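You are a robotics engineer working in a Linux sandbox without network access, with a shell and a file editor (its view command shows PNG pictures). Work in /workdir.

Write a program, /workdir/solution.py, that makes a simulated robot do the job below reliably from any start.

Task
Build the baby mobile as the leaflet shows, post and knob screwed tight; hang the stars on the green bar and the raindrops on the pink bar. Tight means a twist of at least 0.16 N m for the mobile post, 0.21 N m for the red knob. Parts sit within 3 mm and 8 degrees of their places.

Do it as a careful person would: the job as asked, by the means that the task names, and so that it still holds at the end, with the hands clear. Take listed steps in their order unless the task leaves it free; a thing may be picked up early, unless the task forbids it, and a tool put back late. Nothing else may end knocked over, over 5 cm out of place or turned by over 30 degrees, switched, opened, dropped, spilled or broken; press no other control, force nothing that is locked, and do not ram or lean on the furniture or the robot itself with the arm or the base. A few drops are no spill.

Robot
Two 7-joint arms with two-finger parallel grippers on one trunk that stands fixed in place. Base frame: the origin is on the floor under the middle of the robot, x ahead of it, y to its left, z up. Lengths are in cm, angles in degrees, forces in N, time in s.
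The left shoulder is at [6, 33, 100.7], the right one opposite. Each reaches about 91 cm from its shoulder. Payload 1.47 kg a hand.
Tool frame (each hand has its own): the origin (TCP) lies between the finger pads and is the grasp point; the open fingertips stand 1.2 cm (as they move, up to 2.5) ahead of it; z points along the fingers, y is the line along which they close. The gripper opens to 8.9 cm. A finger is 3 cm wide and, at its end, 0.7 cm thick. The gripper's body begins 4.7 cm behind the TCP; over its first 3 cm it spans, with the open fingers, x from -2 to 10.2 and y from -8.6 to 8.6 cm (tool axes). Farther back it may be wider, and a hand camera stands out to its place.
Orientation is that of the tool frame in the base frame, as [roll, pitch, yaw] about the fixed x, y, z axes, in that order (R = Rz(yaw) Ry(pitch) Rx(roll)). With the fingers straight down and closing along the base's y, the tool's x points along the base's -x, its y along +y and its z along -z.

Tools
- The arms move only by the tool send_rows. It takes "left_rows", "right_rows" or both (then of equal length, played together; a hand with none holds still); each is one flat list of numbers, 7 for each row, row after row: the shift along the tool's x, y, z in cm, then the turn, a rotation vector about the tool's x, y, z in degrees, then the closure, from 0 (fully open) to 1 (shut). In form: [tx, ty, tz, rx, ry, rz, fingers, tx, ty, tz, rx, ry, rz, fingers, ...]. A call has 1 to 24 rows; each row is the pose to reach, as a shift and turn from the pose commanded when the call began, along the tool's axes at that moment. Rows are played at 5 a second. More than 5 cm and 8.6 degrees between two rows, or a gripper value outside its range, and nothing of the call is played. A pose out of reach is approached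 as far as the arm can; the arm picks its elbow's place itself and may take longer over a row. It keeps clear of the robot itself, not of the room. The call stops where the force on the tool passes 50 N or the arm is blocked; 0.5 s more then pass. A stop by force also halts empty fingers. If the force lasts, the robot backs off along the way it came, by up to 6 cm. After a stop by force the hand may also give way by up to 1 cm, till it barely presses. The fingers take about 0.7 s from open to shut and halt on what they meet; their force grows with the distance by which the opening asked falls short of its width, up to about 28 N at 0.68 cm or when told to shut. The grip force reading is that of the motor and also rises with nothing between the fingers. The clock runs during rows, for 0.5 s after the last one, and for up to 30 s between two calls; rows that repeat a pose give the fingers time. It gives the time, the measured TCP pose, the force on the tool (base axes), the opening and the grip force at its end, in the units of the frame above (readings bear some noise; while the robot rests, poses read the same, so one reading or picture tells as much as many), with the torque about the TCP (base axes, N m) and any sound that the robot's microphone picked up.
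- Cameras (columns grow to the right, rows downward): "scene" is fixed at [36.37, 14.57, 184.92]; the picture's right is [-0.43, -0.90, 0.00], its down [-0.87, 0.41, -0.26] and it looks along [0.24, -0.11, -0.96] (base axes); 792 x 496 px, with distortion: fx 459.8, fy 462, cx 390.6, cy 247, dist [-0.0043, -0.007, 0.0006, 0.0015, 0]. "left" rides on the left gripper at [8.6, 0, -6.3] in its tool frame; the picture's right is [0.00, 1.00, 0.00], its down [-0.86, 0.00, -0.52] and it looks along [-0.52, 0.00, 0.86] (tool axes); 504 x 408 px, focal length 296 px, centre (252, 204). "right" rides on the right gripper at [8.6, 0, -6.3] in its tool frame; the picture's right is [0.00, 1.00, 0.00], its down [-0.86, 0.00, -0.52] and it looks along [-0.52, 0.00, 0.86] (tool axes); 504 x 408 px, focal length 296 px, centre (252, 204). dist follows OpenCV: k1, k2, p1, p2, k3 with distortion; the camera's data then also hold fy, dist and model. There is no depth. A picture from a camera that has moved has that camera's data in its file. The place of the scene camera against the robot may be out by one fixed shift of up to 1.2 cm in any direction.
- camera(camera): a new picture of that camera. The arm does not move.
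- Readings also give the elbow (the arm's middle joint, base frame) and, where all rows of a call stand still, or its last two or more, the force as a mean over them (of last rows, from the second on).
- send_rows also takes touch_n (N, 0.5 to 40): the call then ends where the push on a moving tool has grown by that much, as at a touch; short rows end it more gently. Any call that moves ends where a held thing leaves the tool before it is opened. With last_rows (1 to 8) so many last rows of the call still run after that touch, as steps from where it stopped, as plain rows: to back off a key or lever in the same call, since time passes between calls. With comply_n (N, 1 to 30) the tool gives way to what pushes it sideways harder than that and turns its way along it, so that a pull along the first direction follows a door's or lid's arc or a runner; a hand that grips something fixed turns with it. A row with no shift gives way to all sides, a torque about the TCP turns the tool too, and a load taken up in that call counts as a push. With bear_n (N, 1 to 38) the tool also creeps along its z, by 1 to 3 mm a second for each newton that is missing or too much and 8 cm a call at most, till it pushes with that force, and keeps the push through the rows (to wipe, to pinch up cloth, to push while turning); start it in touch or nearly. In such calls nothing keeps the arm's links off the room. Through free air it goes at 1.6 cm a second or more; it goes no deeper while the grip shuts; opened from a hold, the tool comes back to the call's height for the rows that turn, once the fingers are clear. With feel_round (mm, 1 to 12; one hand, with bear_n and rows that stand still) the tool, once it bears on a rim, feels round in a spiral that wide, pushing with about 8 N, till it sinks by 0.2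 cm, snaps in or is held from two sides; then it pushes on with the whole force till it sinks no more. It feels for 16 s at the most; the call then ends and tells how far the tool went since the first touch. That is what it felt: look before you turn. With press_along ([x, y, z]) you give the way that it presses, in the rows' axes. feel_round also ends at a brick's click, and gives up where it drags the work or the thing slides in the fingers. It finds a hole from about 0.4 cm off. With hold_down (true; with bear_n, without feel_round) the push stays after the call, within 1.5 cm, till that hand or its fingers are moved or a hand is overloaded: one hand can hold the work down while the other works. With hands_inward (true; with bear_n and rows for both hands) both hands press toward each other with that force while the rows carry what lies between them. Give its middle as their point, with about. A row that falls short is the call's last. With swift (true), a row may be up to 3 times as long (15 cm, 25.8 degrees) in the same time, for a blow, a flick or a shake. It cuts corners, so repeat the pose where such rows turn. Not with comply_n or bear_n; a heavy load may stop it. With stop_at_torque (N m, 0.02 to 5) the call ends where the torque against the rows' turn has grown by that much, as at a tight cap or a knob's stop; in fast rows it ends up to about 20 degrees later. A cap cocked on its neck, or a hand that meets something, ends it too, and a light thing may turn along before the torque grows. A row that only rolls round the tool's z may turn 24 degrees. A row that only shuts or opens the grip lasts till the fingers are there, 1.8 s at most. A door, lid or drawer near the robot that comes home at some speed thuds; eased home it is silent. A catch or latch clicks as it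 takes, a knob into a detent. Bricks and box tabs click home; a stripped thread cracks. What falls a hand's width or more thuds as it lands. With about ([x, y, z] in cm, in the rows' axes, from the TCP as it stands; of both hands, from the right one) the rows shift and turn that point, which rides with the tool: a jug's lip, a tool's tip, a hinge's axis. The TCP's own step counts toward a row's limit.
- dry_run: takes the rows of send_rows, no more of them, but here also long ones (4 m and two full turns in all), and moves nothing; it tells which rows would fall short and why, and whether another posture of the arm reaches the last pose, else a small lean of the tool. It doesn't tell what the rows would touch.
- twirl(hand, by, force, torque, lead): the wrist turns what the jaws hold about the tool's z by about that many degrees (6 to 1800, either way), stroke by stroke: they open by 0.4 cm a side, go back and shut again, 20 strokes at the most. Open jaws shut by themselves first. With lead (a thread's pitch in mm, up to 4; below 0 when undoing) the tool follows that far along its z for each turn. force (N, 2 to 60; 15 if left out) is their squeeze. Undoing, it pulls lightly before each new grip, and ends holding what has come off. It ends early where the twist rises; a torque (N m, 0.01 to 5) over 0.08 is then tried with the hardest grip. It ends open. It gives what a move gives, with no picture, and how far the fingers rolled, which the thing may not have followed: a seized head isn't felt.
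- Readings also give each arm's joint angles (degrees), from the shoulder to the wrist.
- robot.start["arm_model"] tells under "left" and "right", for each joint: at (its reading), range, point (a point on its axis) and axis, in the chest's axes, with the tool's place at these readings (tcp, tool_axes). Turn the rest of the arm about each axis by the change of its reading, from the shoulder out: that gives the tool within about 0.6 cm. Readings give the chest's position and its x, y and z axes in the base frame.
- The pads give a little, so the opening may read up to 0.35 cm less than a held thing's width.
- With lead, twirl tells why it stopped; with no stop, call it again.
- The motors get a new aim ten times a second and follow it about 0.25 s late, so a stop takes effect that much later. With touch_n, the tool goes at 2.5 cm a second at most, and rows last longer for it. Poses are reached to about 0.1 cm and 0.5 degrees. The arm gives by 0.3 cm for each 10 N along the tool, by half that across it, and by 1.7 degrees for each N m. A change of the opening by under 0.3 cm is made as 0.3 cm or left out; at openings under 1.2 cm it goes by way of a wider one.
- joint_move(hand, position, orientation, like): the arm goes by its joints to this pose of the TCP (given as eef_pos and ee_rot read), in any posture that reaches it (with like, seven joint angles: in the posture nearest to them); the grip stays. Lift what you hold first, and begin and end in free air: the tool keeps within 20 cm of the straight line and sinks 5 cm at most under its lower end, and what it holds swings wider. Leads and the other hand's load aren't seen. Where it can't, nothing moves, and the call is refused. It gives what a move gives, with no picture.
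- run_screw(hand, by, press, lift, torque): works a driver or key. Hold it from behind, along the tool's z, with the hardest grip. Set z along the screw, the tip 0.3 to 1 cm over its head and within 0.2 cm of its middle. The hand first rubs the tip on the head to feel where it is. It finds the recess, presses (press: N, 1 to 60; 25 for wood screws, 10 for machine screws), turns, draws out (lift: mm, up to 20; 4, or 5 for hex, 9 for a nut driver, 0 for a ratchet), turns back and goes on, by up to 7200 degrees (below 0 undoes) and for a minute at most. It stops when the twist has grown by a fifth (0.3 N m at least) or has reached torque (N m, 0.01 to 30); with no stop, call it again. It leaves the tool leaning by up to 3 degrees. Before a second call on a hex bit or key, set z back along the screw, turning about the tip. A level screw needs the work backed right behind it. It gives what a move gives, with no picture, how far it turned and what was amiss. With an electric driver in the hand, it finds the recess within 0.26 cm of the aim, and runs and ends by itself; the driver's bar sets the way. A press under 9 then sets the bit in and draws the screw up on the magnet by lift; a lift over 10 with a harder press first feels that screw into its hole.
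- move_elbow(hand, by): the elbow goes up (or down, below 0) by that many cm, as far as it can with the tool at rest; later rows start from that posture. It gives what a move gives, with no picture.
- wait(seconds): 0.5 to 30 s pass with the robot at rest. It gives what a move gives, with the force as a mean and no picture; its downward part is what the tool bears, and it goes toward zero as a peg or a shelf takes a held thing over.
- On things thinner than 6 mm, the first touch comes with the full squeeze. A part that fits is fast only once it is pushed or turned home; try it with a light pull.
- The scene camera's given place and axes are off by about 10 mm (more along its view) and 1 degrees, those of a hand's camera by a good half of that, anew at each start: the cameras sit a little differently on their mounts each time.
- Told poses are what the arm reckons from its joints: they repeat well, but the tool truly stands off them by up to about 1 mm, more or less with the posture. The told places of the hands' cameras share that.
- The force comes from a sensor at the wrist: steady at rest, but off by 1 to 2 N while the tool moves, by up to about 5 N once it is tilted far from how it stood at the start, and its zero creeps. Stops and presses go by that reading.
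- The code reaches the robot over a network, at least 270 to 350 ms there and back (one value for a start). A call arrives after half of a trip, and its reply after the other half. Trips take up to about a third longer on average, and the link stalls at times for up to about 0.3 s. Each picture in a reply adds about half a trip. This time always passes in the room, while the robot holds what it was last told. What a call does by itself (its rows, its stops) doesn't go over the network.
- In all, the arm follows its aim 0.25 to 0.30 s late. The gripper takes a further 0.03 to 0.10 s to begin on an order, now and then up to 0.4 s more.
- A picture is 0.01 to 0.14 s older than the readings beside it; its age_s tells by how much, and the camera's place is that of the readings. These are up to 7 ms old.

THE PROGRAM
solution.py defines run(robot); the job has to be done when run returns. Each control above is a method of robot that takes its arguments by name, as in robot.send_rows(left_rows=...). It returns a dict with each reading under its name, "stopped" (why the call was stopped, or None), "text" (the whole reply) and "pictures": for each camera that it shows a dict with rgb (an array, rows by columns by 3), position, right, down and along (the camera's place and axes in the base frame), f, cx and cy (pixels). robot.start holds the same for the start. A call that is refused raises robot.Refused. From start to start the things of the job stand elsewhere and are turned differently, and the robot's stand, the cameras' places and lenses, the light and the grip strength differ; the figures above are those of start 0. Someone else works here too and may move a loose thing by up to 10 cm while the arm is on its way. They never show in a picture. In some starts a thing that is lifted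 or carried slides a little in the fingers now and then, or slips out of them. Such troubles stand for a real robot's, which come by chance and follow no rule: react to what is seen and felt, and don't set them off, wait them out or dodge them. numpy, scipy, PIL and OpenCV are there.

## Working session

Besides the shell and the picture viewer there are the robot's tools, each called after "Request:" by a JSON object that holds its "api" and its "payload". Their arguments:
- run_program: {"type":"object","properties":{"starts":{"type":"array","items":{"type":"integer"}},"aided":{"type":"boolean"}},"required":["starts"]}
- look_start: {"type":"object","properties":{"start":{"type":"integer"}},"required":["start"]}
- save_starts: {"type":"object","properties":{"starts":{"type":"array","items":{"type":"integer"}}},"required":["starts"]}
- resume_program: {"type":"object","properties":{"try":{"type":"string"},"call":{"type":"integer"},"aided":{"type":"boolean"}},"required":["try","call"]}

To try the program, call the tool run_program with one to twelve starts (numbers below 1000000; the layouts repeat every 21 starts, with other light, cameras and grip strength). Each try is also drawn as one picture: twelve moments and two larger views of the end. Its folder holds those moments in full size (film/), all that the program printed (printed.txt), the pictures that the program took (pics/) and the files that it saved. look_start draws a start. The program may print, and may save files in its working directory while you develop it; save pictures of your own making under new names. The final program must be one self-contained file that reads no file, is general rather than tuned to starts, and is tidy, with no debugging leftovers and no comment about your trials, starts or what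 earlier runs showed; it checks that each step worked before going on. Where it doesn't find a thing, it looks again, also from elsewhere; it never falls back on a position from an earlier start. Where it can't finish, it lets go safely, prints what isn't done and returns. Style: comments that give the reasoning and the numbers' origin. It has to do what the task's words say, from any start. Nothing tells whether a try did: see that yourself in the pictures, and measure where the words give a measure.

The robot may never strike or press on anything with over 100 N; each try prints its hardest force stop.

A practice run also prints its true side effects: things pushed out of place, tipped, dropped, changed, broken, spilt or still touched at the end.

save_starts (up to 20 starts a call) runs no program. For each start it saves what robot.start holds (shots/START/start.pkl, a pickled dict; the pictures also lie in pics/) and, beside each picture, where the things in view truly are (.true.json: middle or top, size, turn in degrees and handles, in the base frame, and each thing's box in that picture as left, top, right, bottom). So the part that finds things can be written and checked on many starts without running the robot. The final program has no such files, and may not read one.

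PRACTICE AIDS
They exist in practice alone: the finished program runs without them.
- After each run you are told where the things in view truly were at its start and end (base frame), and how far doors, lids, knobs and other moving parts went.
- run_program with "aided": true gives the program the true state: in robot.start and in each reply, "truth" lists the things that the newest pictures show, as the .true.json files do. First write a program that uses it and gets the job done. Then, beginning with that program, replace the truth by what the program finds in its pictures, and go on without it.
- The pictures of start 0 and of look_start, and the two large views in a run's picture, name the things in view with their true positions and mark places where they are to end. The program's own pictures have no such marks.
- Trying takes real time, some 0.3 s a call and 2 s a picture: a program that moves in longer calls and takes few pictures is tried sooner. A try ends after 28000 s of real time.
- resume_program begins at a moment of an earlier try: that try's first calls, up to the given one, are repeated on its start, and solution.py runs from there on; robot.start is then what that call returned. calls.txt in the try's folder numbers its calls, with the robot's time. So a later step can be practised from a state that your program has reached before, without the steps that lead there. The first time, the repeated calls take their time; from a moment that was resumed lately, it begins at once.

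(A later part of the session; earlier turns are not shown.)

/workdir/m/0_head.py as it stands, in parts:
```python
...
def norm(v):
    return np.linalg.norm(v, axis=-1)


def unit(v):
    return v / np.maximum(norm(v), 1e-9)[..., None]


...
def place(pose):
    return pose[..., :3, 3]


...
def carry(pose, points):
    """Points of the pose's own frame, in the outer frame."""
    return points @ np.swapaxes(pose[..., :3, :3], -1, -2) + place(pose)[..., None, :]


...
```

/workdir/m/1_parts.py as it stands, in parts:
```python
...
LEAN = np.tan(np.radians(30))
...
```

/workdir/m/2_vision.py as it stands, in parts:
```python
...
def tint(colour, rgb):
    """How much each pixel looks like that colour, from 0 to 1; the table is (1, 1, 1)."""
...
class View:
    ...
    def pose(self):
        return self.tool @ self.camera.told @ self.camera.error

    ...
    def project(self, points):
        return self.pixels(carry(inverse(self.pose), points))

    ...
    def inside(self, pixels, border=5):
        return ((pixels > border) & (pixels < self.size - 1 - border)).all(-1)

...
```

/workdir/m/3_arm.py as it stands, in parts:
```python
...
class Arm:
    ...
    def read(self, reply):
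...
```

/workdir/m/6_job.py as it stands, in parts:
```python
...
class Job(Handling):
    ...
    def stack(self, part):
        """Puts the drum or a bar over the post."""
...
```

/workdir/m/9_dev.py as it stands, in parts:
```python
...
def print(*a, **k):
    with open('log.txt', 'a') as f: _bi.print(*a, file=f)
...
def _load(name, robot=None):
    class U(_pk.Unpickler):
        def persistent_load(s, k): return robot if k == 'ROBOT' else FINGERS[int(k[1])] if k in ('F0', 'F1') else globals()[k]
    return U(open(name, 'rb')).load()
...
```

View /workdir/start0/pics/000_scene.png

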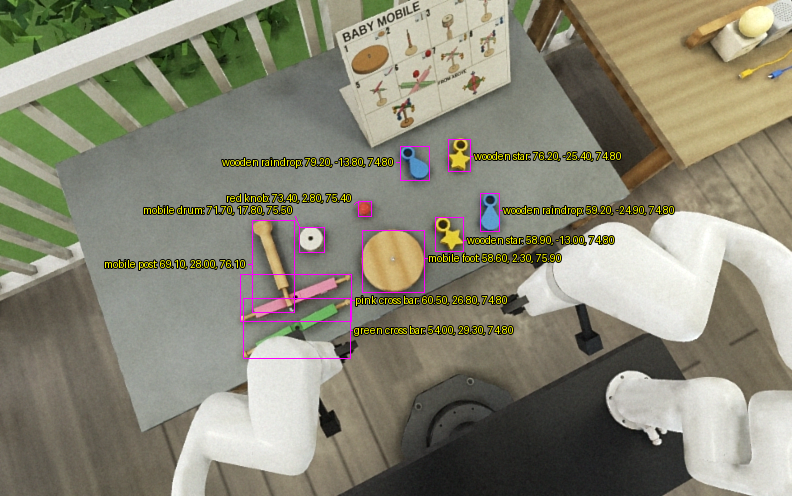

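```bash
cd /workdir; cat w/lw.py; python w/lw.py 027 post knob | cut -c1-260; echo; python w/lw.py 027 drum green pink | cut -c1-260
```

```text
import re,sys,glob
for f in sorted(glob.glob('/workdir/runs/%s_start*/log.txt'%sys.argv[1])):
    L=open(f).read().split('\n')
    for i,l in enumerate(L):
        m=re.search(r'\[(\d+) .*\] lower (\w+) (.*)',l)
        if m and any(k in m[3] for k in sys.argv[2:]):
            hs=[]; j=i+1
            while j<len(L) and ('send' in L[j] or 'TEXT' in L[j]):
                h=re.search(r'h=(\S+)',L[j])
                if h: hs.append(('B' if 'bear_n' in L[j] else '')+h[1])
                j+=1
            e=[re.search(r'err (\[.*\])',x) for x in L[i-3:i] if 'in hand' in x or ' mobile ' in x]
            print(f.split('/')[3][9:],m[1],m[3].strip(),[re.sub(r'\s+',' ',x[1]) for x in e if x],' '.join(hs))
63 126 post  0.90 ['[ 0.02 0.05 -0. ]', '[0. 0.05 0. ]'] 1.32 1.30 1.31 0.45 B0.39
63 385 knob  0.80 ['[ 0.02 0.01 -0.04]', '[-0.06 0.05 0.04]'] 0.59 B0.52
65 264 post  0.90 ['[ 0.12 -0.12 -0.27]', '[ 0.16 -0.02 0. ]'] 1.08 1.06 1.08 1.07 1.10 1.10 0.26 B0.21
65 551 knob  0.80 ['[ 0.07 0.06 -0.01]', '[ 0.03 -0.04 0.03]'] 1.05 0.57 B0.54
67 263 post  0.90 ['[-0.09 0.09 0.07]', '[-0.04 0.06 -0.06]'] 1.40 1.40 1.42 1.30 1.41 1.40 0.58 B0.43
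67 525 knob  0.80 ['[-0.03 0.01 -0.05]', '[-0.08 -0.09 -0.05]'] 1.00 1.08 1.13 1.17 1.13 1.15 1.15 1.12 1.14 1.14 1.13 1.15 1.14 1.12 1.12 1.12 1.13 1.13 1.15 1.14 1.12 1.13 1.12 1.13 1.14
67 660 knob  0.80 ['[ 0.03 0.05 -0.01]', '[-0.05 -0.09 -0.03]'] 1.13 1.10 1.16 1.03 1.15 1.13 1.13 1.17 1.13 1.13 1.13 1.11 1.15 1.14 1.13 1.16 1.12 1.12 1.15 1.13 1.14 1.15 1.16 1.12 1.12
67 803 knob  0.80 ['[0. 0.04 0.01]', '[-0. -0.06 -0.03]'] 0.68 B0.58
73 154 post  0.90 ['[ 0.07 -0.04 0.03]', '[-0.01 0.09 -0. ]'] 0.47 B0.41
73 383 knob  0.80 ['[-0. 0.05 -0.02]', '[-0.05 -0.06 0.05]'] 0.58 B0.50
74 191 post  0.90 ['[ 0. -0.06 -0.02]', '[-0.02 0.02 -0.02]'] 0.45 B0.38
74 561 knob  0.80 ['[0.04 0.03 0.01]', '[ 0.03 -0.07 0.03]'] 0.63 B0.57
75 209 post  0.90 ['[-0.02 -0.02 0.21]', '[ 0.08 -0.01 0.19]'] 1.29 1.30 1.30 1.28 1.28 1.28 1.26 1.27 1.26 1.28 1.29 1.26 1.28 1.27 1.26 1.29 1.26 1.27 1.27 1.26 1.27 1.26 1.25 1.28 1.26
75 342 post  0.90 ['[-0.01 0.01 0.14]', '[ 0.05 -0.01 0.21]'] 1.27 1.26 1.27 0.46 B0.38
75 589 knob  0.80 ['[-0.02 -0.11 0. ]', '[-0.02 -0.01 0.24]'] 0.86 0.87 0.42 B0.36
77 242 post  0.90 ['[ 0. -0.04 0.02]', '[ 0.05 -0.06 -0.04]'] 0.48 B0.43
77 515 knob  0.80 ['[ 0.06 0.05 -0.09]', '[-0.01 0. 0.05]'] 0.58 B0.49
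81 152 post  0.90 ['[ 0.01 -0.13 0.04]', '[ 0.02 -0.11 0.05]'] 0.37 B0.34
81 467 knob  0.80 ['[-0.03 -0.03 0.02]', '[-0.1 -0.15 0.06]'] 0.59 B0.55
82 123 post  0.90 ['[-0.07 -0.18 -0.02]', '[ 0.02 -0.12 0. ]'] 0.38 B0.34
82 386 knob  0.80 ['[-0.06 -0.07 -0.05]', '[-0.03 -0.14 0.04]'] 0.61 B0.56
83 125 post  0.90 ['[ 0.02 -0.06 0.14]', '[ 0.01 -0.01 -0.02]'] 1.50 1.49 1.50 1.48 1.49 1.50 1.46 1.47 1.48 1.48 1.46 1.46 1.48 1.46 1.46 1.47 1.48 1.46 1.47 1.44 1.46 1.46 1.46 1.45 1.45
83 260 post  0.90 ['[-0.01 -0.08 0.65]', '[-0.01 -0.01 -0.02]'] 1.85 1.89 1.86 1.82 1.78 1.76 1.72 1.70 1.68 1.66 1.63 1.63 1.62 1.63 1.64 0.75 B0.67
83 586 knob  0.80 ['[-0.04 0.03 -0.05]', '[-0.15 -0.05 0.02]'] 0.68 B0.66

63 269 drum ['[-0.03 0.06 0.05]', '[-0.03 0.05 0.05]'] -0.10
63 304 green bar ['[0.01 0.05 0.11]', '[-0.01 0.03 -0.05]'] 0.08
63 338 pink bar ['[0.02 0.12 0.1 ]', '[-0.06 -0.01 -0.02]'] 1.66 1.67 1.67 0.07
65 418 drum ['[ 0.07 -0.05 0.22]', '[ 0.07 0.08 -0.06]'] 0.75 0.25
65 455 green bar ['[ 0.03 -0.02 0.14]', '[ 0.04 -0. -0.09]'] 0.12
65 486 pink bar ['[0.1 0.08 0.16]', '[ 0.07 -0.01 -0.02]'] 0.85 0.84 0.07
67 419 drum ['[ 0. 0.01 -0.02]', '[-0.03 -0.07 -0.02]'] -0.08
67 454 green bar ['[-0. -0.01 0.08]', '[-0.02 -0.09 -0.12]'] 1.55 0.13
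67 489 pink bar ['[0. 0.01 0.12]', '[-0.04 -0.08 -0.09]'] 0.90 0.11
73 280 drum ['[-0.03 0.02 -0.06]', '[-0.05 -0.01 -0.02]'] -0.06
73 315 green bar ['[ 0.02 0.03 -0.01]', '[-0.02 -0.05 -0.08]'] 0.02
73 349 pink bar ['[-0.02 0.06 0.12]', '[-0.02 -0.02 -0.02]'] 0.02
74 369 drum ['[ 0.04 -0.05 0.04]', '[0.05 0.03 0.01]'] -0.08
74 430 green bar ['[0.09 0.05 0.35]', '[ 0.11 0.01 -0.06]'] 1.89 0.40 0.34 0.15
74 501 pink bar ['[-0.01 -0.04 0.11]', '[ 0.05 -0.04 -0.05]'] 0.67 0.10
75 485 drum ['[-0.15 0.08 0.25]', '[-0.07 0.03 0.15]'] 0.00
75 520 green bar ['[-0.12 0.01 0.13]', '[ 0.01 -0.03 0.17]'] -0.08
75 553 pink bar ['[-0.06 -0.01 0.17]', '[-0.04 0.02 0.19]'] 0.72 -0.05
77 375 drum ['[-0.05 0.07 0.03]', '[-0.03 0.13 -0.03]'] 4.35 1.19 0.66 0.29
77 444 green bar ['[-0.02 0.09 -0.01]', '[ 0.02 0.07 -0.09]'] 0.08
77 477 pink bar ['[0.04 0.08 0.06]', '[ 0.02 0.09 -0.08]'] 1.19 0.59 -0.15
81 282 drum ['[-0.02 -0. -0.01]', '[0.04 0.04 0.01]'] -0.06
81 318 green bar ['[-0.03 -0.06 0.09]', '[ 0.08 0. -0.03]'] 0.60 0.57 0.52 0.51 0.52 0.48 0.47 0.44 0.46
81 374 green bar ['[-0.02 -0.04 0.02]', '[-0.1 -0.1 -0.04]'] 0.06
81 407 pink bar ['[ 0.05 -0.08 0.13]', '[-0.02 -0.09 -0.04]'] 0.85 0.05
82 251 drum ['[-0.06 0.03 -0.1 ]', '[-0.04 -0.04 -0.02]'] -0.08
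82 286 green bar ['[-0.09 -0.04 0.01]', '[-0. -0.11 -0.08]'] 1.38 0.07
82 321 pink bar ['[-0.01 -0.04 0.06]', '[ 0.01 -0.17 -0.03]'] 0.83 0.81 0.04
83 480 drum ['[-0.06 0.01 0.04]', '[-0.12 0.03 -0.07]'] 0.01
83 516 green bar ['[-0.01 -0.02 0.07]', '[-0.05 0.02 -0.05]'] 0.06
83 550 pink bar ['[-0.04 0.04 0.07]', '[-0.06 0.07 -0.03]'] 0.77 -0.01
```

```bash
cd /workdir; grep -h "TROUBLE\|REFUSED" runs/027_*/log.txt | cut -c1-220; grep -n "misfit star\|misfit raindrop" runs/027_*/log.txt | cut -c1-200
```

```text
[563 942s] TROUBLE the right arm did not arrive: out of reach < play < travel < go < bring < hang
[627 1077s] TROUBLE the knob catches on the post < lower < start_thread < screw
[760 1290s] TROUBLE the knob catches on the post < lower < start_thread < screw
[617 1116s] TROUBLE the star slipped out of the fingers < send < play < travel < go < bring < hang
[681 1269s] TROUBLE the star is not where it was < sight < take < fetch < hang
[731 1392s] TROUBLE the star is not where it was < sight < take < fetch < hang
[771 1482s] TROUBLE the star is not where it was < sight < take < fetch < hang
[865 1696s] TROUBLE the star is nowhere to be seen < find < locate_both < hang
[967 1925s] TROUBLE the star is nowhere to be seen < find < locate_both < hang
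[1061 2132s] TROUBLE the star is nowhere to be seen < find < locate_both < hang
[1158 2348s] TROUBLE the star is nowhere to be seen < find < locate_both < hang
[1251 2556s] TROUBLE the star is nowhere to be seen < find < locate_both < hang
[1337 2744s] TROUBLE the star is nowhere to be seen < find < locate_both < hang
[122 277s] TROUBLE the left arm did not arrive: stopped in row 24 (left hand): the held thing left the tool; the commanded pose is now the measured one < play < travel < go < set_down < move_aside < fetch < start_thread 
[393 750s] TROUBLE the fingers did not get the green bar < take < fetch < stack
[464 885s] TROUBLE the pink bar slipped out of the fingers < send < play < travel < go < bring < stack
[121 249s] TROUBLE the foot slipped out of the fingers < send < play < line < take < slide_foot < place_foot
[309 580s] TROUBLE the post catches on the post < lower < start_thread < screw
[179 383s] TROUBLE the right arm did not arrive: stopped in row 4 (right hand): the held thing left the tool; the commanded pose is now the measured one < play < line < take < move_aside < clear_away < make_room
[408 786s] TROUBLE the green bar slipped out of the fingers < send < play < line < take < fetch < stack
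[807 1473s] TROUBLE the raindrop met the end of its peg < hang
[341 679s] TROUBLE the green bar catches on the post < lower < stack
[734 1382s] TROUBLE the star does not hang in its place < hang
[858 1634s] TROUBLE the raindrop does not hang in its place < hang
[638 1146s] TROUBLE the fingers did not get the star < take < fetch < hang
[773 1405s] TROUBLE the right arm did not arrive: it fell short < play < travel < go < bring < hang
[227 402s] TROUBLE the post catches on the post < lower < start_thread < screw
[843 1384s] TROUBLE the star slipped out of the fingers < send < play < line < take < fetch < hang
runs/027_start63/log.txt:285:[585 975s]   misfit star [-0.21 -0.01 -0.02] [-0.1 -0.1  0.3] err [0.06 0.01 0.21] tyaw -133.0 ttilt 0
runs/027_start63/log.txt:305:[656 1098s]   misfit star [-0.19  0.01  0.12] [ 0.3 -0.6  1.4] err [-0.12  0.11  0.22] tyaw 15.0 ttilt 1
runs/027_start63/log.txt:321:[694 1166s]   misfit raindrop [-0.3   0.01 -0.1 ] [ 0.1 -0.1  1.3] err [-0.02  0.09  0.11] tyaw -75.0 ttilt 1
runs/027_start63/log.txt:342:[764 1293s]   misfit raindrop [-0.11 -0.1  -0.19] [ 0.3  0.6 -2.4] err [-0.19 -0.02  0.11] tyaw -111.0 ttilt 2
runs/027_start65/log.txt:338:[771 1374s]   misfit star [-0.27 -0.03 -0.11] [ 0.3 -0.2 -1.2] err [ 0.04 -0.03  0.13] tyaw -38.0 ttilt 1
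runs/027_start65/log.txt:358:[836 1485s]   misfit star [-0.21 -0.03 -0.18] [0.7 0.4 1.4] err [0.02 0.14 0.12] tyaw -37.0 ttilt 1
runs/027_start65/log.txt:378:[901 1601s]   misfit raindrop [-0.24 -0.01 -0.11] [-0.   0.3 -1. ] err [-0.   -0.02  0.06] tyaw -37.0 ttilt 1
runs/027_start65/log.txt:398:[969 1718s]   misfit raindrop [-0.11  0.03 -0.08] [-1.7  0.9  1.7] err [-0.03 -0.03  0.01] tyaw -6.0 ttilt 2
runs/027_start67/log.txt:437:[1045 1778s]   misfit star [-0.28 -0.01 -0.09] [-0.  -0.2  1.3] err [-0.11  0.03  0.26] tyaw -1.0 ttilt 1
runs/027_start67/log.txt:457:[1112 1896s]   misfit star [-0.24 -0.02 -0.23] [-1.4 -0.1  0.4] err [-0.02  0.02  0.27] tyaw 0.0 ttilt 0
runs/027_start67/log.txt:477:[1166 2006s]   misfit raindrop [-0.17 -0.14  0.11] [-0.8 -0.2 -2.7] err [ 0.01 -0.05  0.15] tyaw -90.0 ttilt 3
runs/027_start67/log.txt:497:[1235 2134s]   misfit raindrop [-0.17  0.14  0.13] [-0.3  0.1  2.8] err [-0.06 -0.01  0.17] tyaw -2.0 ttilt 3
runs/027_start73/log.txt:284:[598 1070s]   misfit star [-0.25 -0.   -0.07] [0.1 0.  1.3] err [-0.09  0.08  0.2 ] tyaw -9.0 ttilt 2
runs/027_start74/log.txt:367:[756 1375s]   misfit star [-0.2  -0.03 -0.03] [ 0.5 -0.4 -3. ] err [ 0.13 -0.17  0.13] tyaw -32.0 ttilt 3
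runs/027_start74/log.txt:387:[824 1494s]   misfit star [-0.2   0.01 -0.1 ] [ 0.2 -0.5 -1.2] err [ 0.04 -0.14  0.14] tyaw -5.0 ttilt 1
runs/027_start74/log.txt:403:[864 1568s]   misfit raindrop [-0.25 -0.09  0.02] [ 0.  -0.1  1.3] err [ 0.06 -0.08  0.13] tyaw -94.0 ttilt 1
runs/027_start74/log.txt:423:[936 1698s]   misfit raindrop [-0.15  0.09  0.15] [-0.1  0.2  2.1] err [-0.02  0.03 -0.04] tyaw 26.0 ttilt 2
runs/027_start75/log.txt:352:[792 1351s]   misfit star [-0.23  0.02 -0.08] [-0.  -0.4 -1.7] err [-0.06 -0.07  0.12] tyaw -70.0 ttilt 2
runs/027_start75/log.txt:372:[860 1470s]   misfit star [-0.15  0.01 -0.02] [-0.2  0.2  0.9] err [-0.17  0.05  0.19] tyaw -10.0 ttilt 1
runs/027_start75/log.txt:388:[899 1536s]   misfit raindrop [-0.25 -0.01 -0.05] [ 0.4  0.  -1.1] err [-0.05 -0.    0.03] tyaw -100.0 ttilt 1
runs/027_start75/log.txt:408:[968 1659s]   misfit raindrop [-0.09  0.12  0.19] [ 1.  -0.2  2.8] err [-0.16  0.18  0.07] tyaw -10.0 ttilt 3
runs/027_start77/log.txt:329:[707 1289s]   misfit star [-0.18  0.02  0.1 ] [-0.3 -0.1 -1. ] err [ 0.05 -0.07  0.05] tyaw -124.0 ttilt 1
runs/027_start77/log.txt:349:[777 1410s]   misfit star [-0.22 -0.04 -0.09] [0.1 0.3 1.9] err [-0.1   0.11  0.06] tyaw -4.0 ttilt 2
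runs/027_start77/log.txt:380:[829 1507s]   misfit raindrop [-0.08 -0.01  0.12] [ 0.4 -0.4 -1.3] err [ 0.04  0.03 -0.08] tyaw -93.0 ttilt 1
runs/027_start77/log.txt:399:[897 1628s]   misfit raindrop [-0.1   0.17 -0.04] [ 0.1 -0.1  3.3] err [-0.08  0.06 -0.1 ] tyaw -3.0 ttilt 3
runs/027_start81/log.txt:321:[666 1253s]   misfit star [-0.23  0.1  -0.16] [-1.8 -0.2 -1.7] err [ 0.12 -0.14 -0.03] tyaw -101.0 ttilt 2
runs/027_start81/log.txt:340:[734 1382s]   misfit star [-0.16  0.02 -0.35] [ 0.3  0.9 -1.6] err [ 0.14 -0.02 -0.18] tyaw 17.0 ttilt 2
runs/027_start81/log.txt:348:[753 1427s]   misfit star [ 0.11  0.12 -0.15] [-1.4  0.7 -0.1] err [ 0.14 -0.02 -0.18] tyaw 17.0 ttilt 2
runs/027_start81/log.txt:364:[792 1512s]   misfit raindrop [-0.32 -0.06 -0.17] [-0.1  0.2 -1.5] err [ 0.06  0.02 -0.1 ] tyaw -74.0 ttilt 2
runs/027_start81/log.txt:383:[858 1634s]   misfit raindrop [-0.16  0.03 -0.4 ] [-0.3  1.1  0.5] err [-0.07 -0.19 -0.2 ] tyaw -14.0 ttilt 0
runs/027_start81/log.txt:406:[905 1737s]   misfit raindrop [-0.21  0.08 -0.08] [0.2 0.1 2.6] err [-0.06  0.07 -0.12] tyaw -18.0 ttilt 3
runs/027_start82/log.txt:279:[598 1066s]   misfit star [-0.2   0.02  0.02] [ 0.2 -0.4 -1.9] err [-0.06 -0.08  0.19] tyaw -130.0 ttilt 2
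runs/027_start82/log.txt:311:[685 1229s]   misfit star [-0.18  0.03 -0.01] [ 0.8 -0.  -2.3] err [0.08 0.08 0.17] tyaw 19.0 ttilt 2
runs/027_start82/log.txt:327:[722 1295s]   misfit raindrop [-0.28 -0.04  0.03] [-0.  -0.3 -1.4] err [ 0.04 -0.08  0.1 ] tyaw -70.0 ttilt 2
runs/027_start82/log.txt:359:[794 1437s]   misfit raindrop [-0.17 -0.01  0.22] [-1.2 -0.1 -1.4] err [ 0.05 -0.11  0.07] tyaw -129.0 ttilt 1
runs/027_start83/log.txt:354:[797 1298s]   misfit star [-0.2   0.06 -0.06] [0.  0.  1.9] err [0.01 0.01 0.06] tyaw -110.0 ttilt 2
runs/027_start83/log.txt:386:[890 1466s]   misfit star [-0.22  0.04  0.01] [-0.2  0.2 -2. ] err [0.07 0.11 0.18] tyaw 5.0 ttilt 2
runs/027_start83/log.txt:402:[928 1539s]   misfit raindrop [-0.3  -0.03 -0.01] [-0.5  0.2  1.8] err [0.13 0.09 0.02] tyaw -85.0 ttilt 2
runs/027_start83/log.txt:422:[998 1660s]   misfit raindrop [-0.27 -0.01 -0.02] [-0.5  0.2  1.1] err [-0.12  0.02  0.06] tyaw 6.0 ttilt 1
```

```bash
cd /workdir; ls pics | head; ls runs | head -60; cat w/exp.py; cat w/dv.py; ls runs/001*/ | head -20; ls runs/001*/pics | head -30
```

```text
003_start20
004_start20
005_start20
006_start20
007_start20
008_start20
009_start20
010_start20
011_start41
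012_start41
013_start41
014_start0
014_start10
014_start13
014_start3
014_start41
014_start6
015_start0
016_start1
016_start3
016_start9
017_start1
017_start13
017_start14
017_start3
017_start4
017_start9
018_start1
019_start1
020_start1
021_start1
022_start1
022_start3
022_start4
023_start46
023_start47
023_start48
023_start49
023_start50
023_start53
024_start48
025_start48
026_start50
027_start63
027_start65
027_start67
027_start73
027_start74
027_start75
027_start77
027_start81
027_start82
027_start83
part=job.pink; seat=PLACES[PINK][0]; entry=(MEETS[PINK]+1.5)*Z
job.locate_both(part)
arm,goal=job.fetch(part,Errand([job.builder],[Goal(seat@s,entry,0) for s in turns(Z,(0,180))],False))
seat=goal.seat
for trial in range(7):
    job.bring(arm,goal); n=_S['n']
    try: job.lower(arm,part,seat); ok=True
    except Trouble as e: ok=e
    print('TRIAL',trial,ok,_S['n']-n)
    arm.line(job.over_seat(part,seat,3.5),0.5)
import sys,glob,pickle,os,json,time
sys.path.insert(0,'/workdir')
exec(''.join(open(f).read() for f in sorted(glob.glob('/workdir/m/[0-9]*.py'))))
exec(open('/workdir/w/dbg.py').read())
def lv(run,n):
    v,B=_load(f'/workdir/runs/{run}/view_{n}.pkl')
    return v,B
def byname(B,n): return [b for b in B if b.name==n][0]
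def st(run,n=None):
    ns=sorted(int(f.split('_')[-1][:-4]) for f in glob.glob(f'/workdir/runs/{run}/state_*.pkl'))
    n=ns[-1] if n is None else max(k for k in ns if k<=n)
    job,step=_load(f'/workdir/runs/{run}/state_{n}.pkl'); _S['job']=job
    return job
import builtins; print=builtins.print
def _log(*a): pass
def pic(run,name):
    d=json.load(open(f'/workdir/runs/{run}/pics/{name}.json')); d['rgb']=cv2.imread(f'/workdir/runs/{run}/pics/{name}.png')[...,::-1].copy(); return dls: cannot access 'runs/001*/': No such file or directory
ls: cannot access 'runs/001*/pics': No such file or directory
```

```bash
cd /workdir; cat > w/leaf.py <<'E'
exec(open('/workdir/w/dv.py').read())
best=[]
for f in glob.glob('/workdir/runs/027_start*/view_*.pkl'):
    try: v,B=_load(f)
    except Exception as e: continue
    L=[b for b in B if b.name=='leaflet']
    if not L: continue
    L=L[0]; z=4.5
    p=carry(L.pose,np.array([(x,(z-0.3)*LEAN,z) for x in (5,10,15)]))
    if not v.inside(v.project(p),20).all(): continue
    eye=place(v.pose); n=L.pose[:3,:3]@unit(np.array([0,-1,LEAN]))
    d=norm(eye-p[1]); c=unit(eye-p[1])@n
    best.append((d/max(c,0.01)**0.7,f,d,c))
best.sort()
for b in best[:12]: print(b)
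ims=[]
for b in best[:6]:
    v,B=_load(b[1]); L=[b for b in B if b.name=='leaflet'][0]
    xs,zs=np.meshgrid(np.linspace(-21,21,840),np.linspace(9,0,208))
    P=np.stack([xs,(zs-0.3)*LEAN,zs],-1).reshape(-1,3)
    px=v.project(carry(L.pose,P)).reshape(*xs.shape,2).astype(np.float32)
    ims.append(np.clip(cv2.remap(v.rgb,px[...,0],px[...,1],cv2.INTER_CUBIC)*140,0,255).astype(np.uint8)[...,::-1])
cv2.imwrite('/workdir/w/a.jpg',np.vstack(ims))
E
OMP_NUM_THREADS=1 python w/leaf.py
```

```text
(np.float64(39.769073431367765), '/workdir/runs/027_start73/view_1007.pkl', np.float64(39.63820261892185), np.float64(0.9953022193317506))
(np.float64(39.775844094609816), '/workdir/runs/027_start73/view_1197.pkl', np.float64(39.645858879873195), np.float64(0.9953347804160793))
(np.float64(39.80594569123414), '/workdir/runs/027_start73/view_1103.pkl', np.float64(39.6714579699671), np.float64(0.9951769483725527))
(np.float64(39.81649890945504), '/workdir/runs/027_start73/view_811.pkl', np.float64(39.68763673336266), np.float64(0.9953797777067718))
(np.float64(39.83175790369126), '/workdir/runs/027_start73/view_912.pkl', np.float64(39.69156229897251), np.float64(0.9949756603864653))
(np.float64(39.84602238718117), '/workdir/runs/027_start73/view_1282.pkl', np.float64(39.71284511581309), np.float64(0.9952287107741603))
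(np.float64(41.909811580100126), '/workdir/runs/027_start82/view_649.pkl', np.float64(38.4269914071382), np.float64(0.8834305076993086))
(np.float64(44.67173692828278), '/workdir/runs/027_start67/view_976.pkl', np.float64(36.3795839298788), np.float64(0.7457735628692165))
(np.float64(44.974571486579535), '/workdir/runs/027_start83/view_854.pkl', np.float64(39.01489638634999), np.float64(0.8162156001285634))
(np.float64(52.29035506303542), '/workdir/runs/027_start77/view_33.pkl', np.float64(51.22154649566931), np.float64(0.9709285683145426))
(np.float64(53.695324249746996), '/workdir/runs/027_start67/view_32.pkl', np.float64(53.12617805804484), np.float64(0.9848922506247727))
(np.float64(56.17058307861893), '/workdir/runs/027_start82/view_33.pkl', np.float64(52.22801258909787), np.float64(0.9012585191173541))
```

View /workdir/w/a.jpg

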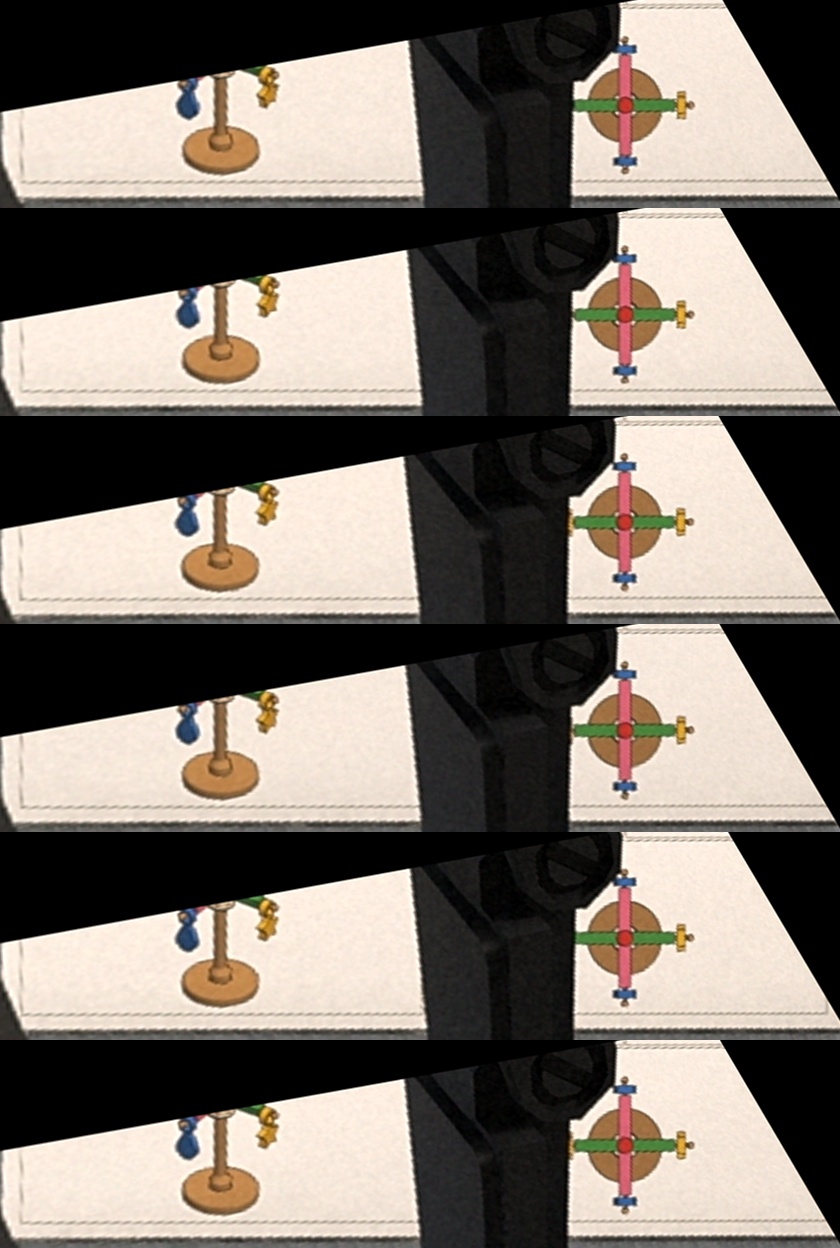

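```bash
cd /workdir; cat >> w/leaf.py <<'E'
for b in best[:9]:
    v,B=_load(b[1]); L=[b for b in B if b.name=='leaflet'][0]
    xs,zs=np.meshgrid(np.linspace(6,15,900),np.linspace(8.4,0.6,900))
    P=np.stack([xs,(zs-0.3)*LEAN,zs],-1).reshape(-1,3)
    px=v.project(carry(L.pose,P)).reshape(*xs.shape,2).astype(np.float32)
    im=cv2.remap(v.rgb,px[...,0],px[...,1],cv2.INTER_CUBIC).clip(0,5)
    bl=tint('blue',im); pk=tint('pink',im)
    yy=np.arange(900)[:,None]*np.ones((1,900))
    a,c=(bl[:450]*yy[:450]).sum()/bl[:450].sum(),(bl[450:]*yy[450:]).sum()/bl[450:].sum()
    sat=cv2.cvtColor(im,cv2.COLOR_RGB2HSV)[...,1]
    xc=int((bl*yy.T).sum()/bl.sum())
    col=np.flatnonzero(sat[:,xc-4:xc+5].mean(1)>0.3)
    print(a,c,col.min(),col.max(),'ratio*13.8',(c-a)/(col.max()-col.min())*13.8)
    if b is best[0]: cv2.imwrite('/workdir/w/a.jpg',np.clip(im*140,0,255).astype(np.uint8)[...,::-1])
E
OMP_NUM_THREADS=1 python w/leaf.py | tail -9
```

```text
174.30064262006834 737.6043840121959 115 797 ratio*13.8 11.398228198257126
181.414696688057 744.2573880766041 122 803 ratio*13.8 11.405622821089501
179.9642834030525 742.3557761683892 121 800 ratio*13.8 11.430048012020098
179.85383151321886 743.0876446581667 120 803 ratio*13.8 11.380126824890601
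178.46482371286683 741.3046805229209 118 800 ratio*13.8 11.388841677388191
175.85812364896105 738.0943387666907 117 797 ratio*13.8 11.410087895036279
177.29274937143987 740.1997255604931 113 803 ratio*13.8 11.258139523781065
196.44305225324385 756.4836230918277 144 809 ratio*13.8 11.621894552740537
196.90071164282932 760.849808611584 145 779 ratio*13.8 12.275232710045449
```

View /workdir/w/a.jpg

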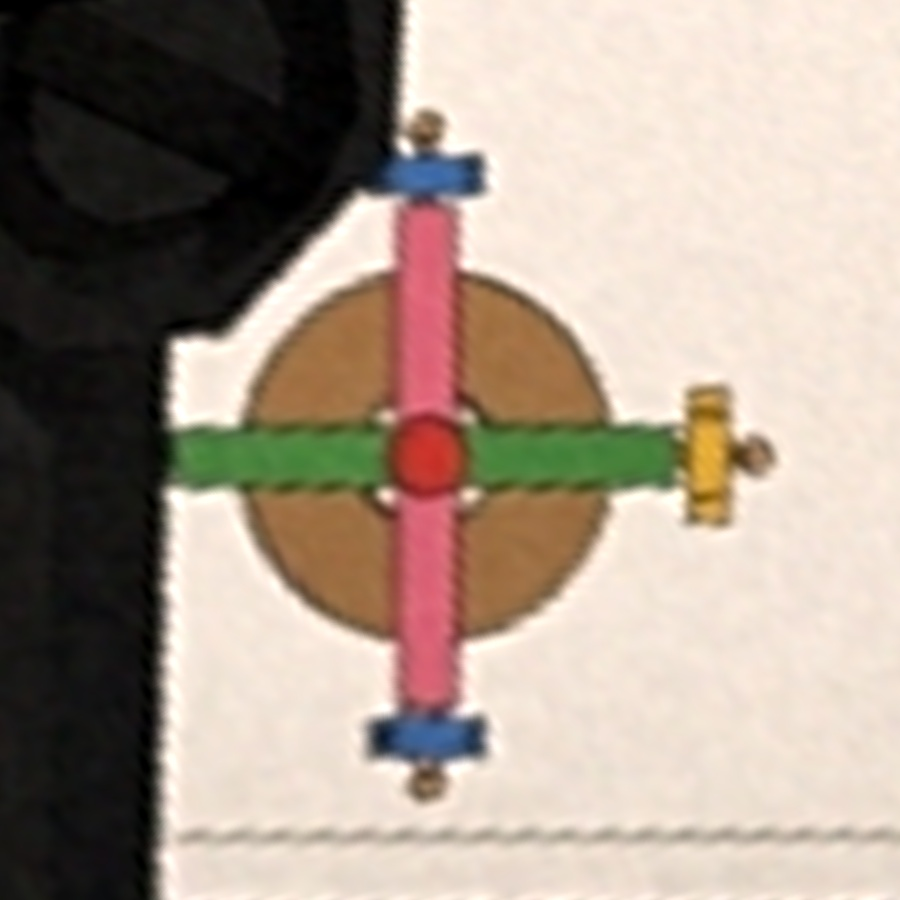

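```bash
cd /workdir; ls runs/027_start63 | grep -v "view_\|state_"; W=230 w/L 027_start81 690 760; W=230 w/L 027_start67 1040 1120
```

```text
calls.txt
film
film.png
log.txt
pics
printed.txt
solution.py
[696] mobile [60.18 2.69 74.08] [0. 0. 106.6] err [-0.02 -0.01 0.03] ty -77.0 tt 0
[696] take right star 
[703] star 0.86 n 161 [56.78 -13.65 74.75] [0. -0.2 9.8] err [-0.05 -0.05 -0.06] ty -80.0 tt 90
[709] grip right True 3.57/3.6 27.0 [56.73 -13.64 76.69] [179.8 -0.2 10.1] F [0.6 0.2 -0.1]
[714] star 0.83 n 99 [-0.16 0.01 2.16] [-180. -0.7 0.4] held err [-0.25 -0.1 -0.23] ty -80.0 tt 90
[714] in hand [0.04 0. 1.94] [180. 0. 0.] first [-0.05 0.02 2.03] [-179.8 -0. 0.5] err [-0.06 -0.07 -0.03] ty -80.0 tt 90
[714] fetched right goal tool [63.97 -10. 97.25] [180. -90. 106.6] in hand [0.04 0. 1.94] [180. 0. 0.]
[714] bring right 
[721] star 0.86 n 101 [-0.12 0.01 2.14] [-179.7 -0.9 0.3] held err [-0. 0.12 -0.43] ty 17.0 tt 0
[721] in hand [0.04 0. 1.94] [180. 0. 0.] first [-0.05 0.02 2.03] [-179.8 -0. 0.5] err [0.05 -0.04 -0.27] ty 17.0 tt 0
[721] mobile [60.15 2.61 73.61] [0. 0. 106.2] err [-0.05 -0.09 -0.44] ty -77.0 tt 0
[727] mobile [60.15 2.62 73.6] [0. 0. 106.4] err [-0.05 -0.08 -0.45] ty -77.0 tt 0
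[734] misfit star [-0.16 0.02 -0.35] [0.3 0.9 -1.6] err [0.14 -0.02 -0.18] ty 17.0 tt 2
[734] TROUBLE the star does not hang in its place < hang
[735] === STEP 10 hang 
[735] find star
[745] star 0.72 n 122 [63.27 -8.23 96.57] [117.1 -87.5 -10.5] err [-0.03 -0.01 0.31] ty 17.0 tt 2
[753] misfit star [0.11 0.12 -0.15] [-1.4 0.7 -0.1] err [0.14 -0.02 -0.18] ty 17.0 tt 2
[753] === STEP 11 hang 
[753] choose raindrop [58.29 -22.48 74.79] 0
[753] take right raindrop 
[756] raindrop 0.96 n 147 [61.38 -22.32 74.78] [0. -0.3 6.] err [-0.18 -0.13 -0.03] ty -84.0 tt 90
[759] raindrop 0.97 n 290 [61.36 -22.32 74.74] [0.1 -0.5 6.1] err [-0.2 -0.14 -0.08] ty -84.0 tt 90
[1045] misfit star [-0.28 -0.01 -0.09] [-0. -0.2 1.3] err [-0.11 0.03 0.26] ty -1.0 tt 1
[1045] === STEP 10 hang 
[1045] choose star [80.39 -36.7 74.87] 180
[1045] turn_mobile 180.00
[1056] mobile [61.59 7.2 74.04] [0. 0. 89.3] err [-0.01 0. -0.01] ty 67.0 tt 0
[1065] grip left True 3.20/3.2 27.9 [61.59 7.21 101.43] [179.8 0.3 65.4] F [-0.2 -0.3 -0.5]
[1072] mobile [61.51 7.02 74.] [0. 0. -89.8] err [0.01 0.02 -0.05] ty -112.0 tt 0
[1072] take right star 
[1077] star 0.89 n 181 [82.65 -36.2 74.82] [0.1 -0.1 13.1] err [0.06 0.07 0.02] ty -77.0 tt 90
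[1080] star 0.90 n 364 [82.63 -36.21 74.85] [0.2 -0.4 13.] err [0.03 0.05 0.03] ty -77.0 tt 90
[1086] grip right True 3.56/3.6 27.9 [82.07 -36.34 77.16] [-179.8 -15.2 13.] F [-1.6 0.7 1.3]
[1091] star 0.89 n 108 [-0.27 0.01 2.52] [179.9 -17.8 -0.2] held err [-0.18 -0.02 -0.02] ty -77.0 tt 90
[1091] in hand [-0.05 0. 2.38] [180. -14.8 0.] first [-0.17 0.02 2.41] [179.9 -15.3 0.1] err [-0.02 0.03 0.04] ty -77.0 tt 90
[1091] fetched right goal tool [61.56 -6.6 96.65] [0. -75.2 -89.8] in hand [-0.05 0. 2.38] [180. -14.8 0.]
[1091] bring right 
[1099] star 0.66 n 80 [-0.18 0.01 2.46] [-180. -17.5 -0.] held err [0.01 0.01 -0.07] ty 0.0 tt 1
[1099] in hand [-0.05 0. 2.38] [180. -14.8 0.] first [-0.17 0.02 2.41] [179.9 -15.3 0.1] err [-0. 0.02 0.03] ty 0.0 tt 1
[1099] mobile [61.48 7.02 74.04] [0. 0. -89.4] err [-0.02 0.02 -0.01] ty -112.0 tt 0
[1105] mobile [61.5 7.02 74.04] [0. 0. -89.6] err [-0. 0.02 -0.01] ty -112.0 tt 0
[1112] misfit star [-0.24 -0.02 -0.23] [-1.4 -0.1 0.4] err [-0.02 0.02 0.27] ty 0.0 tt 0
[1112] === STEP 11 hang 
[1112] find raindrop
```

```bash
cd /workdir; cat > w/along.py <<'E'
import re,glob,sys,numpy as np
num=r'\[([^\]]*)\]'
def a(s): return np.array(s.split(),float)
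out=[]
for f in sorted(glob.glob('/workdir/runs/%s_start*/log.txt'%sys.argv[1])):
    for l in open(f):
        if '  mobile ' in l:
            m=re.findall(num,l); mob=a(m[1]); merr=a(m[3]) if len(m)>3 else None
        if 'fetched' in l:
            m=re.findall(num,l); tool=a(m[1]); rot=a(m[2]); inh=a(m[4])
        if '  in hand' in l and 'fetched' not in l:
            m=re.findall(num,l); herr=a(m[5]) if len(m)>5 else None
        if 'misfit star' in l or 'misfit raindrop' in l:
            m=re.findall(num,l)
            if len(m)<4: continue
            mis=a(m[1]); err=a(m[3]); yaw=float(l.split('tyaw')[1].split()[0])
            # peg direction from the mobile's heading
            hd=a(re.findall(num,last)[2])[2] if False else None
            d=tool[:2]-mob[:2]
            cands=[np.array([np.cos(t),np.sin(t)]) for t in np.radians(yaw+np.arange(4)*90)]
            u=max(cands,key=lambda c:c@d)
            al=-(err[:2]-merr[:2])@u
            out.append((al,mis[2]))
            print(f.split('/')[3][9:],l.split()[3],'true along %.2f'%al,'seen %.2f'%mis[2],'mobile err along %.2f z %.2f'%(merr[:2]@u,merr[2]),'hand err along %.2f'%(herr[:2]@u),'tool pitch',rot[1],'in hand',inh)
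o=np.array(out); print(o.mean(0),o.std(0),np.corrcoef(o.T)[0,1])
E
python w/along.py 027
```

```text
63 star true along 0.10 seen -0.02 mobile err along 0.06 z -0.06 hand err along -0.02 tool pitch -89.7 in hand [180.   -0.3   0. ]
63 star true along 0.10 seen 0.12 mobile err along -0.04 z -0.05 hand err along -0.11 tool pitch -72.0 in hand [180.   0. -18.]
63 raindrop true along 0.07 seen -0.10 mobile err along 0.07 z -0.05 hand err along -0.06 tool pitch -75.3 in hand [180.   14.7   0. ]
63 raindrop true along -0.16 seen -0.19 mobile err along 0.01 z -0.05 hand err along 0.05 tool pitch -68.9 in hand [176.  -14.5  15.5]
65 star true along 0.03 seen -0.11 mobile err along 0.03 z -0.14 hand err along -0.00 tool pitch -90.0 in hand [180.   0.   0.]
65 star true along 0.21 seen -0.18 mobile err along 0.09 z -0.15 hand err along -0.01 tool pitch -74.6 in hand [180.  -15.4   0. ]
65 raindrop true along 0.13 seen -0.11 mobile err along 0.14 z -0.09 hand err along -0.01 tool pitch -89.9 in hand [1.8e+02 1.0e-01 0.0e+00]
65 raindrop true along -0.02 seen -0.08 mobile err along 0.01 z -0.14 hand err along 0.04 tool pitch -69.2 in hand [-176.1  -14.1  -15.5]
67 star true along -0.00 seen -0.09 mobile err along -0.03 z -0.01 hand err along -0.06 tool pitch -89.9 in hand [1.8e+02 1.0e-01 0.0e+00]
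67 star true along -0.00 seen -0.23 mobile err along -0.02 z -0.01 hand err along -0.02 tool pitch -75.2 in hand [180.  -14.8   0. ]
67 raindrop true along 0.10 seen 0.11 mobile err along 0.09 z -0.00 hand err along 0.04 tool pitch -75.0 in hand [179.9  -0.4  15. ]
67 raindrop true along 0.10 seen 0.13 mobile err along 0.11 z 0.02 hand err along 0.04 tool pitch -75.0 in hand [-180.    -0.2  -15. ]
73 star true along 0.02 seen -0.07 mobile err along -0.05 z -0.07 hand err along -0.06 tool pitch -89.9 in hand [ 1.8e+02 -1.0e-01  0.0e+00]
74 star true along 0.04 seen -0.03 mobile err along 0.12 z -0.15 hand err along 0.06 tool pitch -74.8 in hand [180.   15.2   0. ]
74 star true along -0.05 seen -0.10 mobile err along 0.09 z -0.13 hand err along 0.10 tool pitch -75.0 in hand [-1.8e+02 -1.0e-01 -1.5e+01]
74 raindrop true along 0.14 seen 0.02 mobile err along 0.07 z -0.03 hand err along -0.03 tool pitch -75.0 in hand [179.9  -0.2  15. ]
74 raindrop true along 0.11 seen 0.15 mobile err along 0.08 z -0.19 hand err along 0.01 tool pitch -75.0 in hand [180.   0. -15.]
75 star true along -0.07 seen -0.08 mobile err along 0.01 z -0.16 hand err along 0.02 tool pitch -89.8 in hand [180.    0.2   0. ]
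75 star true along 0.05 seen -0.02 mobile err along 0.03 z -0.08 hand err along -0.11 tool pitch -72.0 in hand [-180.   -0.  -18.]
75 raindrop true along 0.07 seen -0.05 mobile err along 0.12 z -0.12 hand err along 0.13 tool pitch -89.9 in hand [ 1.8e+02 -1.0e-01  0.0e+00]
75 raindrop true along 0.07 seen 0.19 mobile err along -0.08 z -0.08 hand err along -0.07 tool pitch -75.0 in hand [ 1.8e+02  1.0e-01 -1.5e+01]
77 star true along 0.21 seen 0.10 mobile err along 0.13 z -0.22 hand err along 0.07 tool pitch -89.9 in hand [1.8e+02 1.0e-01 0.0e+00]
77 star true along 0.02 seen -0.09 mobile err along -0.08 z -0.21 hand err along -0.08 tool pitch -90.0 in hand [180.  -0.   0.]
77 raindrop true along 0.13 seen 0.12 mobile err along 0.09 z -0.23 hand err along 0.02 tool pitch -71.3 in hand [176.2 -10.9  15.3]
77 raindrop true along -0.09 seen -0.04 mobile err along -0.15 z -0.26 hand err along -0.10 tool pitch -75.0 in hand [ 1.8e+02  1.0e-01 -1.5e+01]
81 star true along 0.17 seen -0.16 mobile err along 0.02 z -0.30 hand err along -0.04 tool pitch -68.8 in hand [176.  -14.6  15.5]
81 star true along 0.00 seen -0.35 mobile err along 0.06 z -0.45 hand err along 0.05 tool pitch -90.0 in hand [180.   0.   0.]
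81 star true along 0.00 seen -0.15 mobile err along 0.06 z -0.45 hand err along 0.05 tool pitch -90.0 in hand [180.   0.   0.]
81 raindrop true along 0.09 seen -0.17 mobile err along 0.02 z -0.26 hand err along -0.01 tool pitch -74.9 in hand [180.   15.1   0. ]
81 raindrop true along -0.28 seen -0.40 mobile err along -0.08 z -0.36 hand err along 0.01 tool pitch -75.0 in hand [180.   0. -15.]
81 raindrop true along 0.11 seen -0.08 mobile err along 0.07 z -0.27 hand err along 0.35 tool pitch -71.5 in hand [176.1  11.4 -14.7]
82 star true along 0.06 seen 0.02 mobile err along 0.06 z -0.08 hand err along 0.01 tool pitch -89.9 in hand [1.8e+02 1.0e-01 0.0e+00]
82 star true along 0.08 seen -0.01 mobile err along 0.03 z -0.10 hand err along -0.02 tool pitch -75.0 in hand [-1.8e+02  1.0e-01  1.5e+01]
82 raindrop true along 0.15 seen 0.03 mobile err along 0.14 z -0.06 hand err along -0.04 tool pitch -75.2 in hand [180.   14.8   0. ]
82 raindrop true along 0.23 seen 0.22 mobile err along 0.12 z -0.08 hand err along -0.03 tool pitch -75.0 in hand [180.   -0.2  15. ]
83 star true along 0.12 seen -0.06 mobile err along 0.11 z -0.21 hand err along -0.03 tool pitch -90.0 in hand [180.  -0.   0.]
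83 star true along 0.13 seen 0.01 mobile err along 0.03 z -0.09 hand err along -0.13 tool pitch -89.9 in hand [ 1.8e+02 -1.0e-01  0.0e+00]
83 raindrop true along 0.26 seen -0.01 mobile err along 0.12 z -0.13 hand err along -0.14 tool pitch -75.1 in hand [180.   14.9   0. ]
83 raindrop true along 0.07 seen -0.02 mobile err along 0.04 z -0.09 hand err along -0.04 tool pitch -89.7 in hand [180.    0.3   0. ]
[ 0.0643219  -0.04564103] [0.10248335 0.13114476] 0.5703754869839675
```

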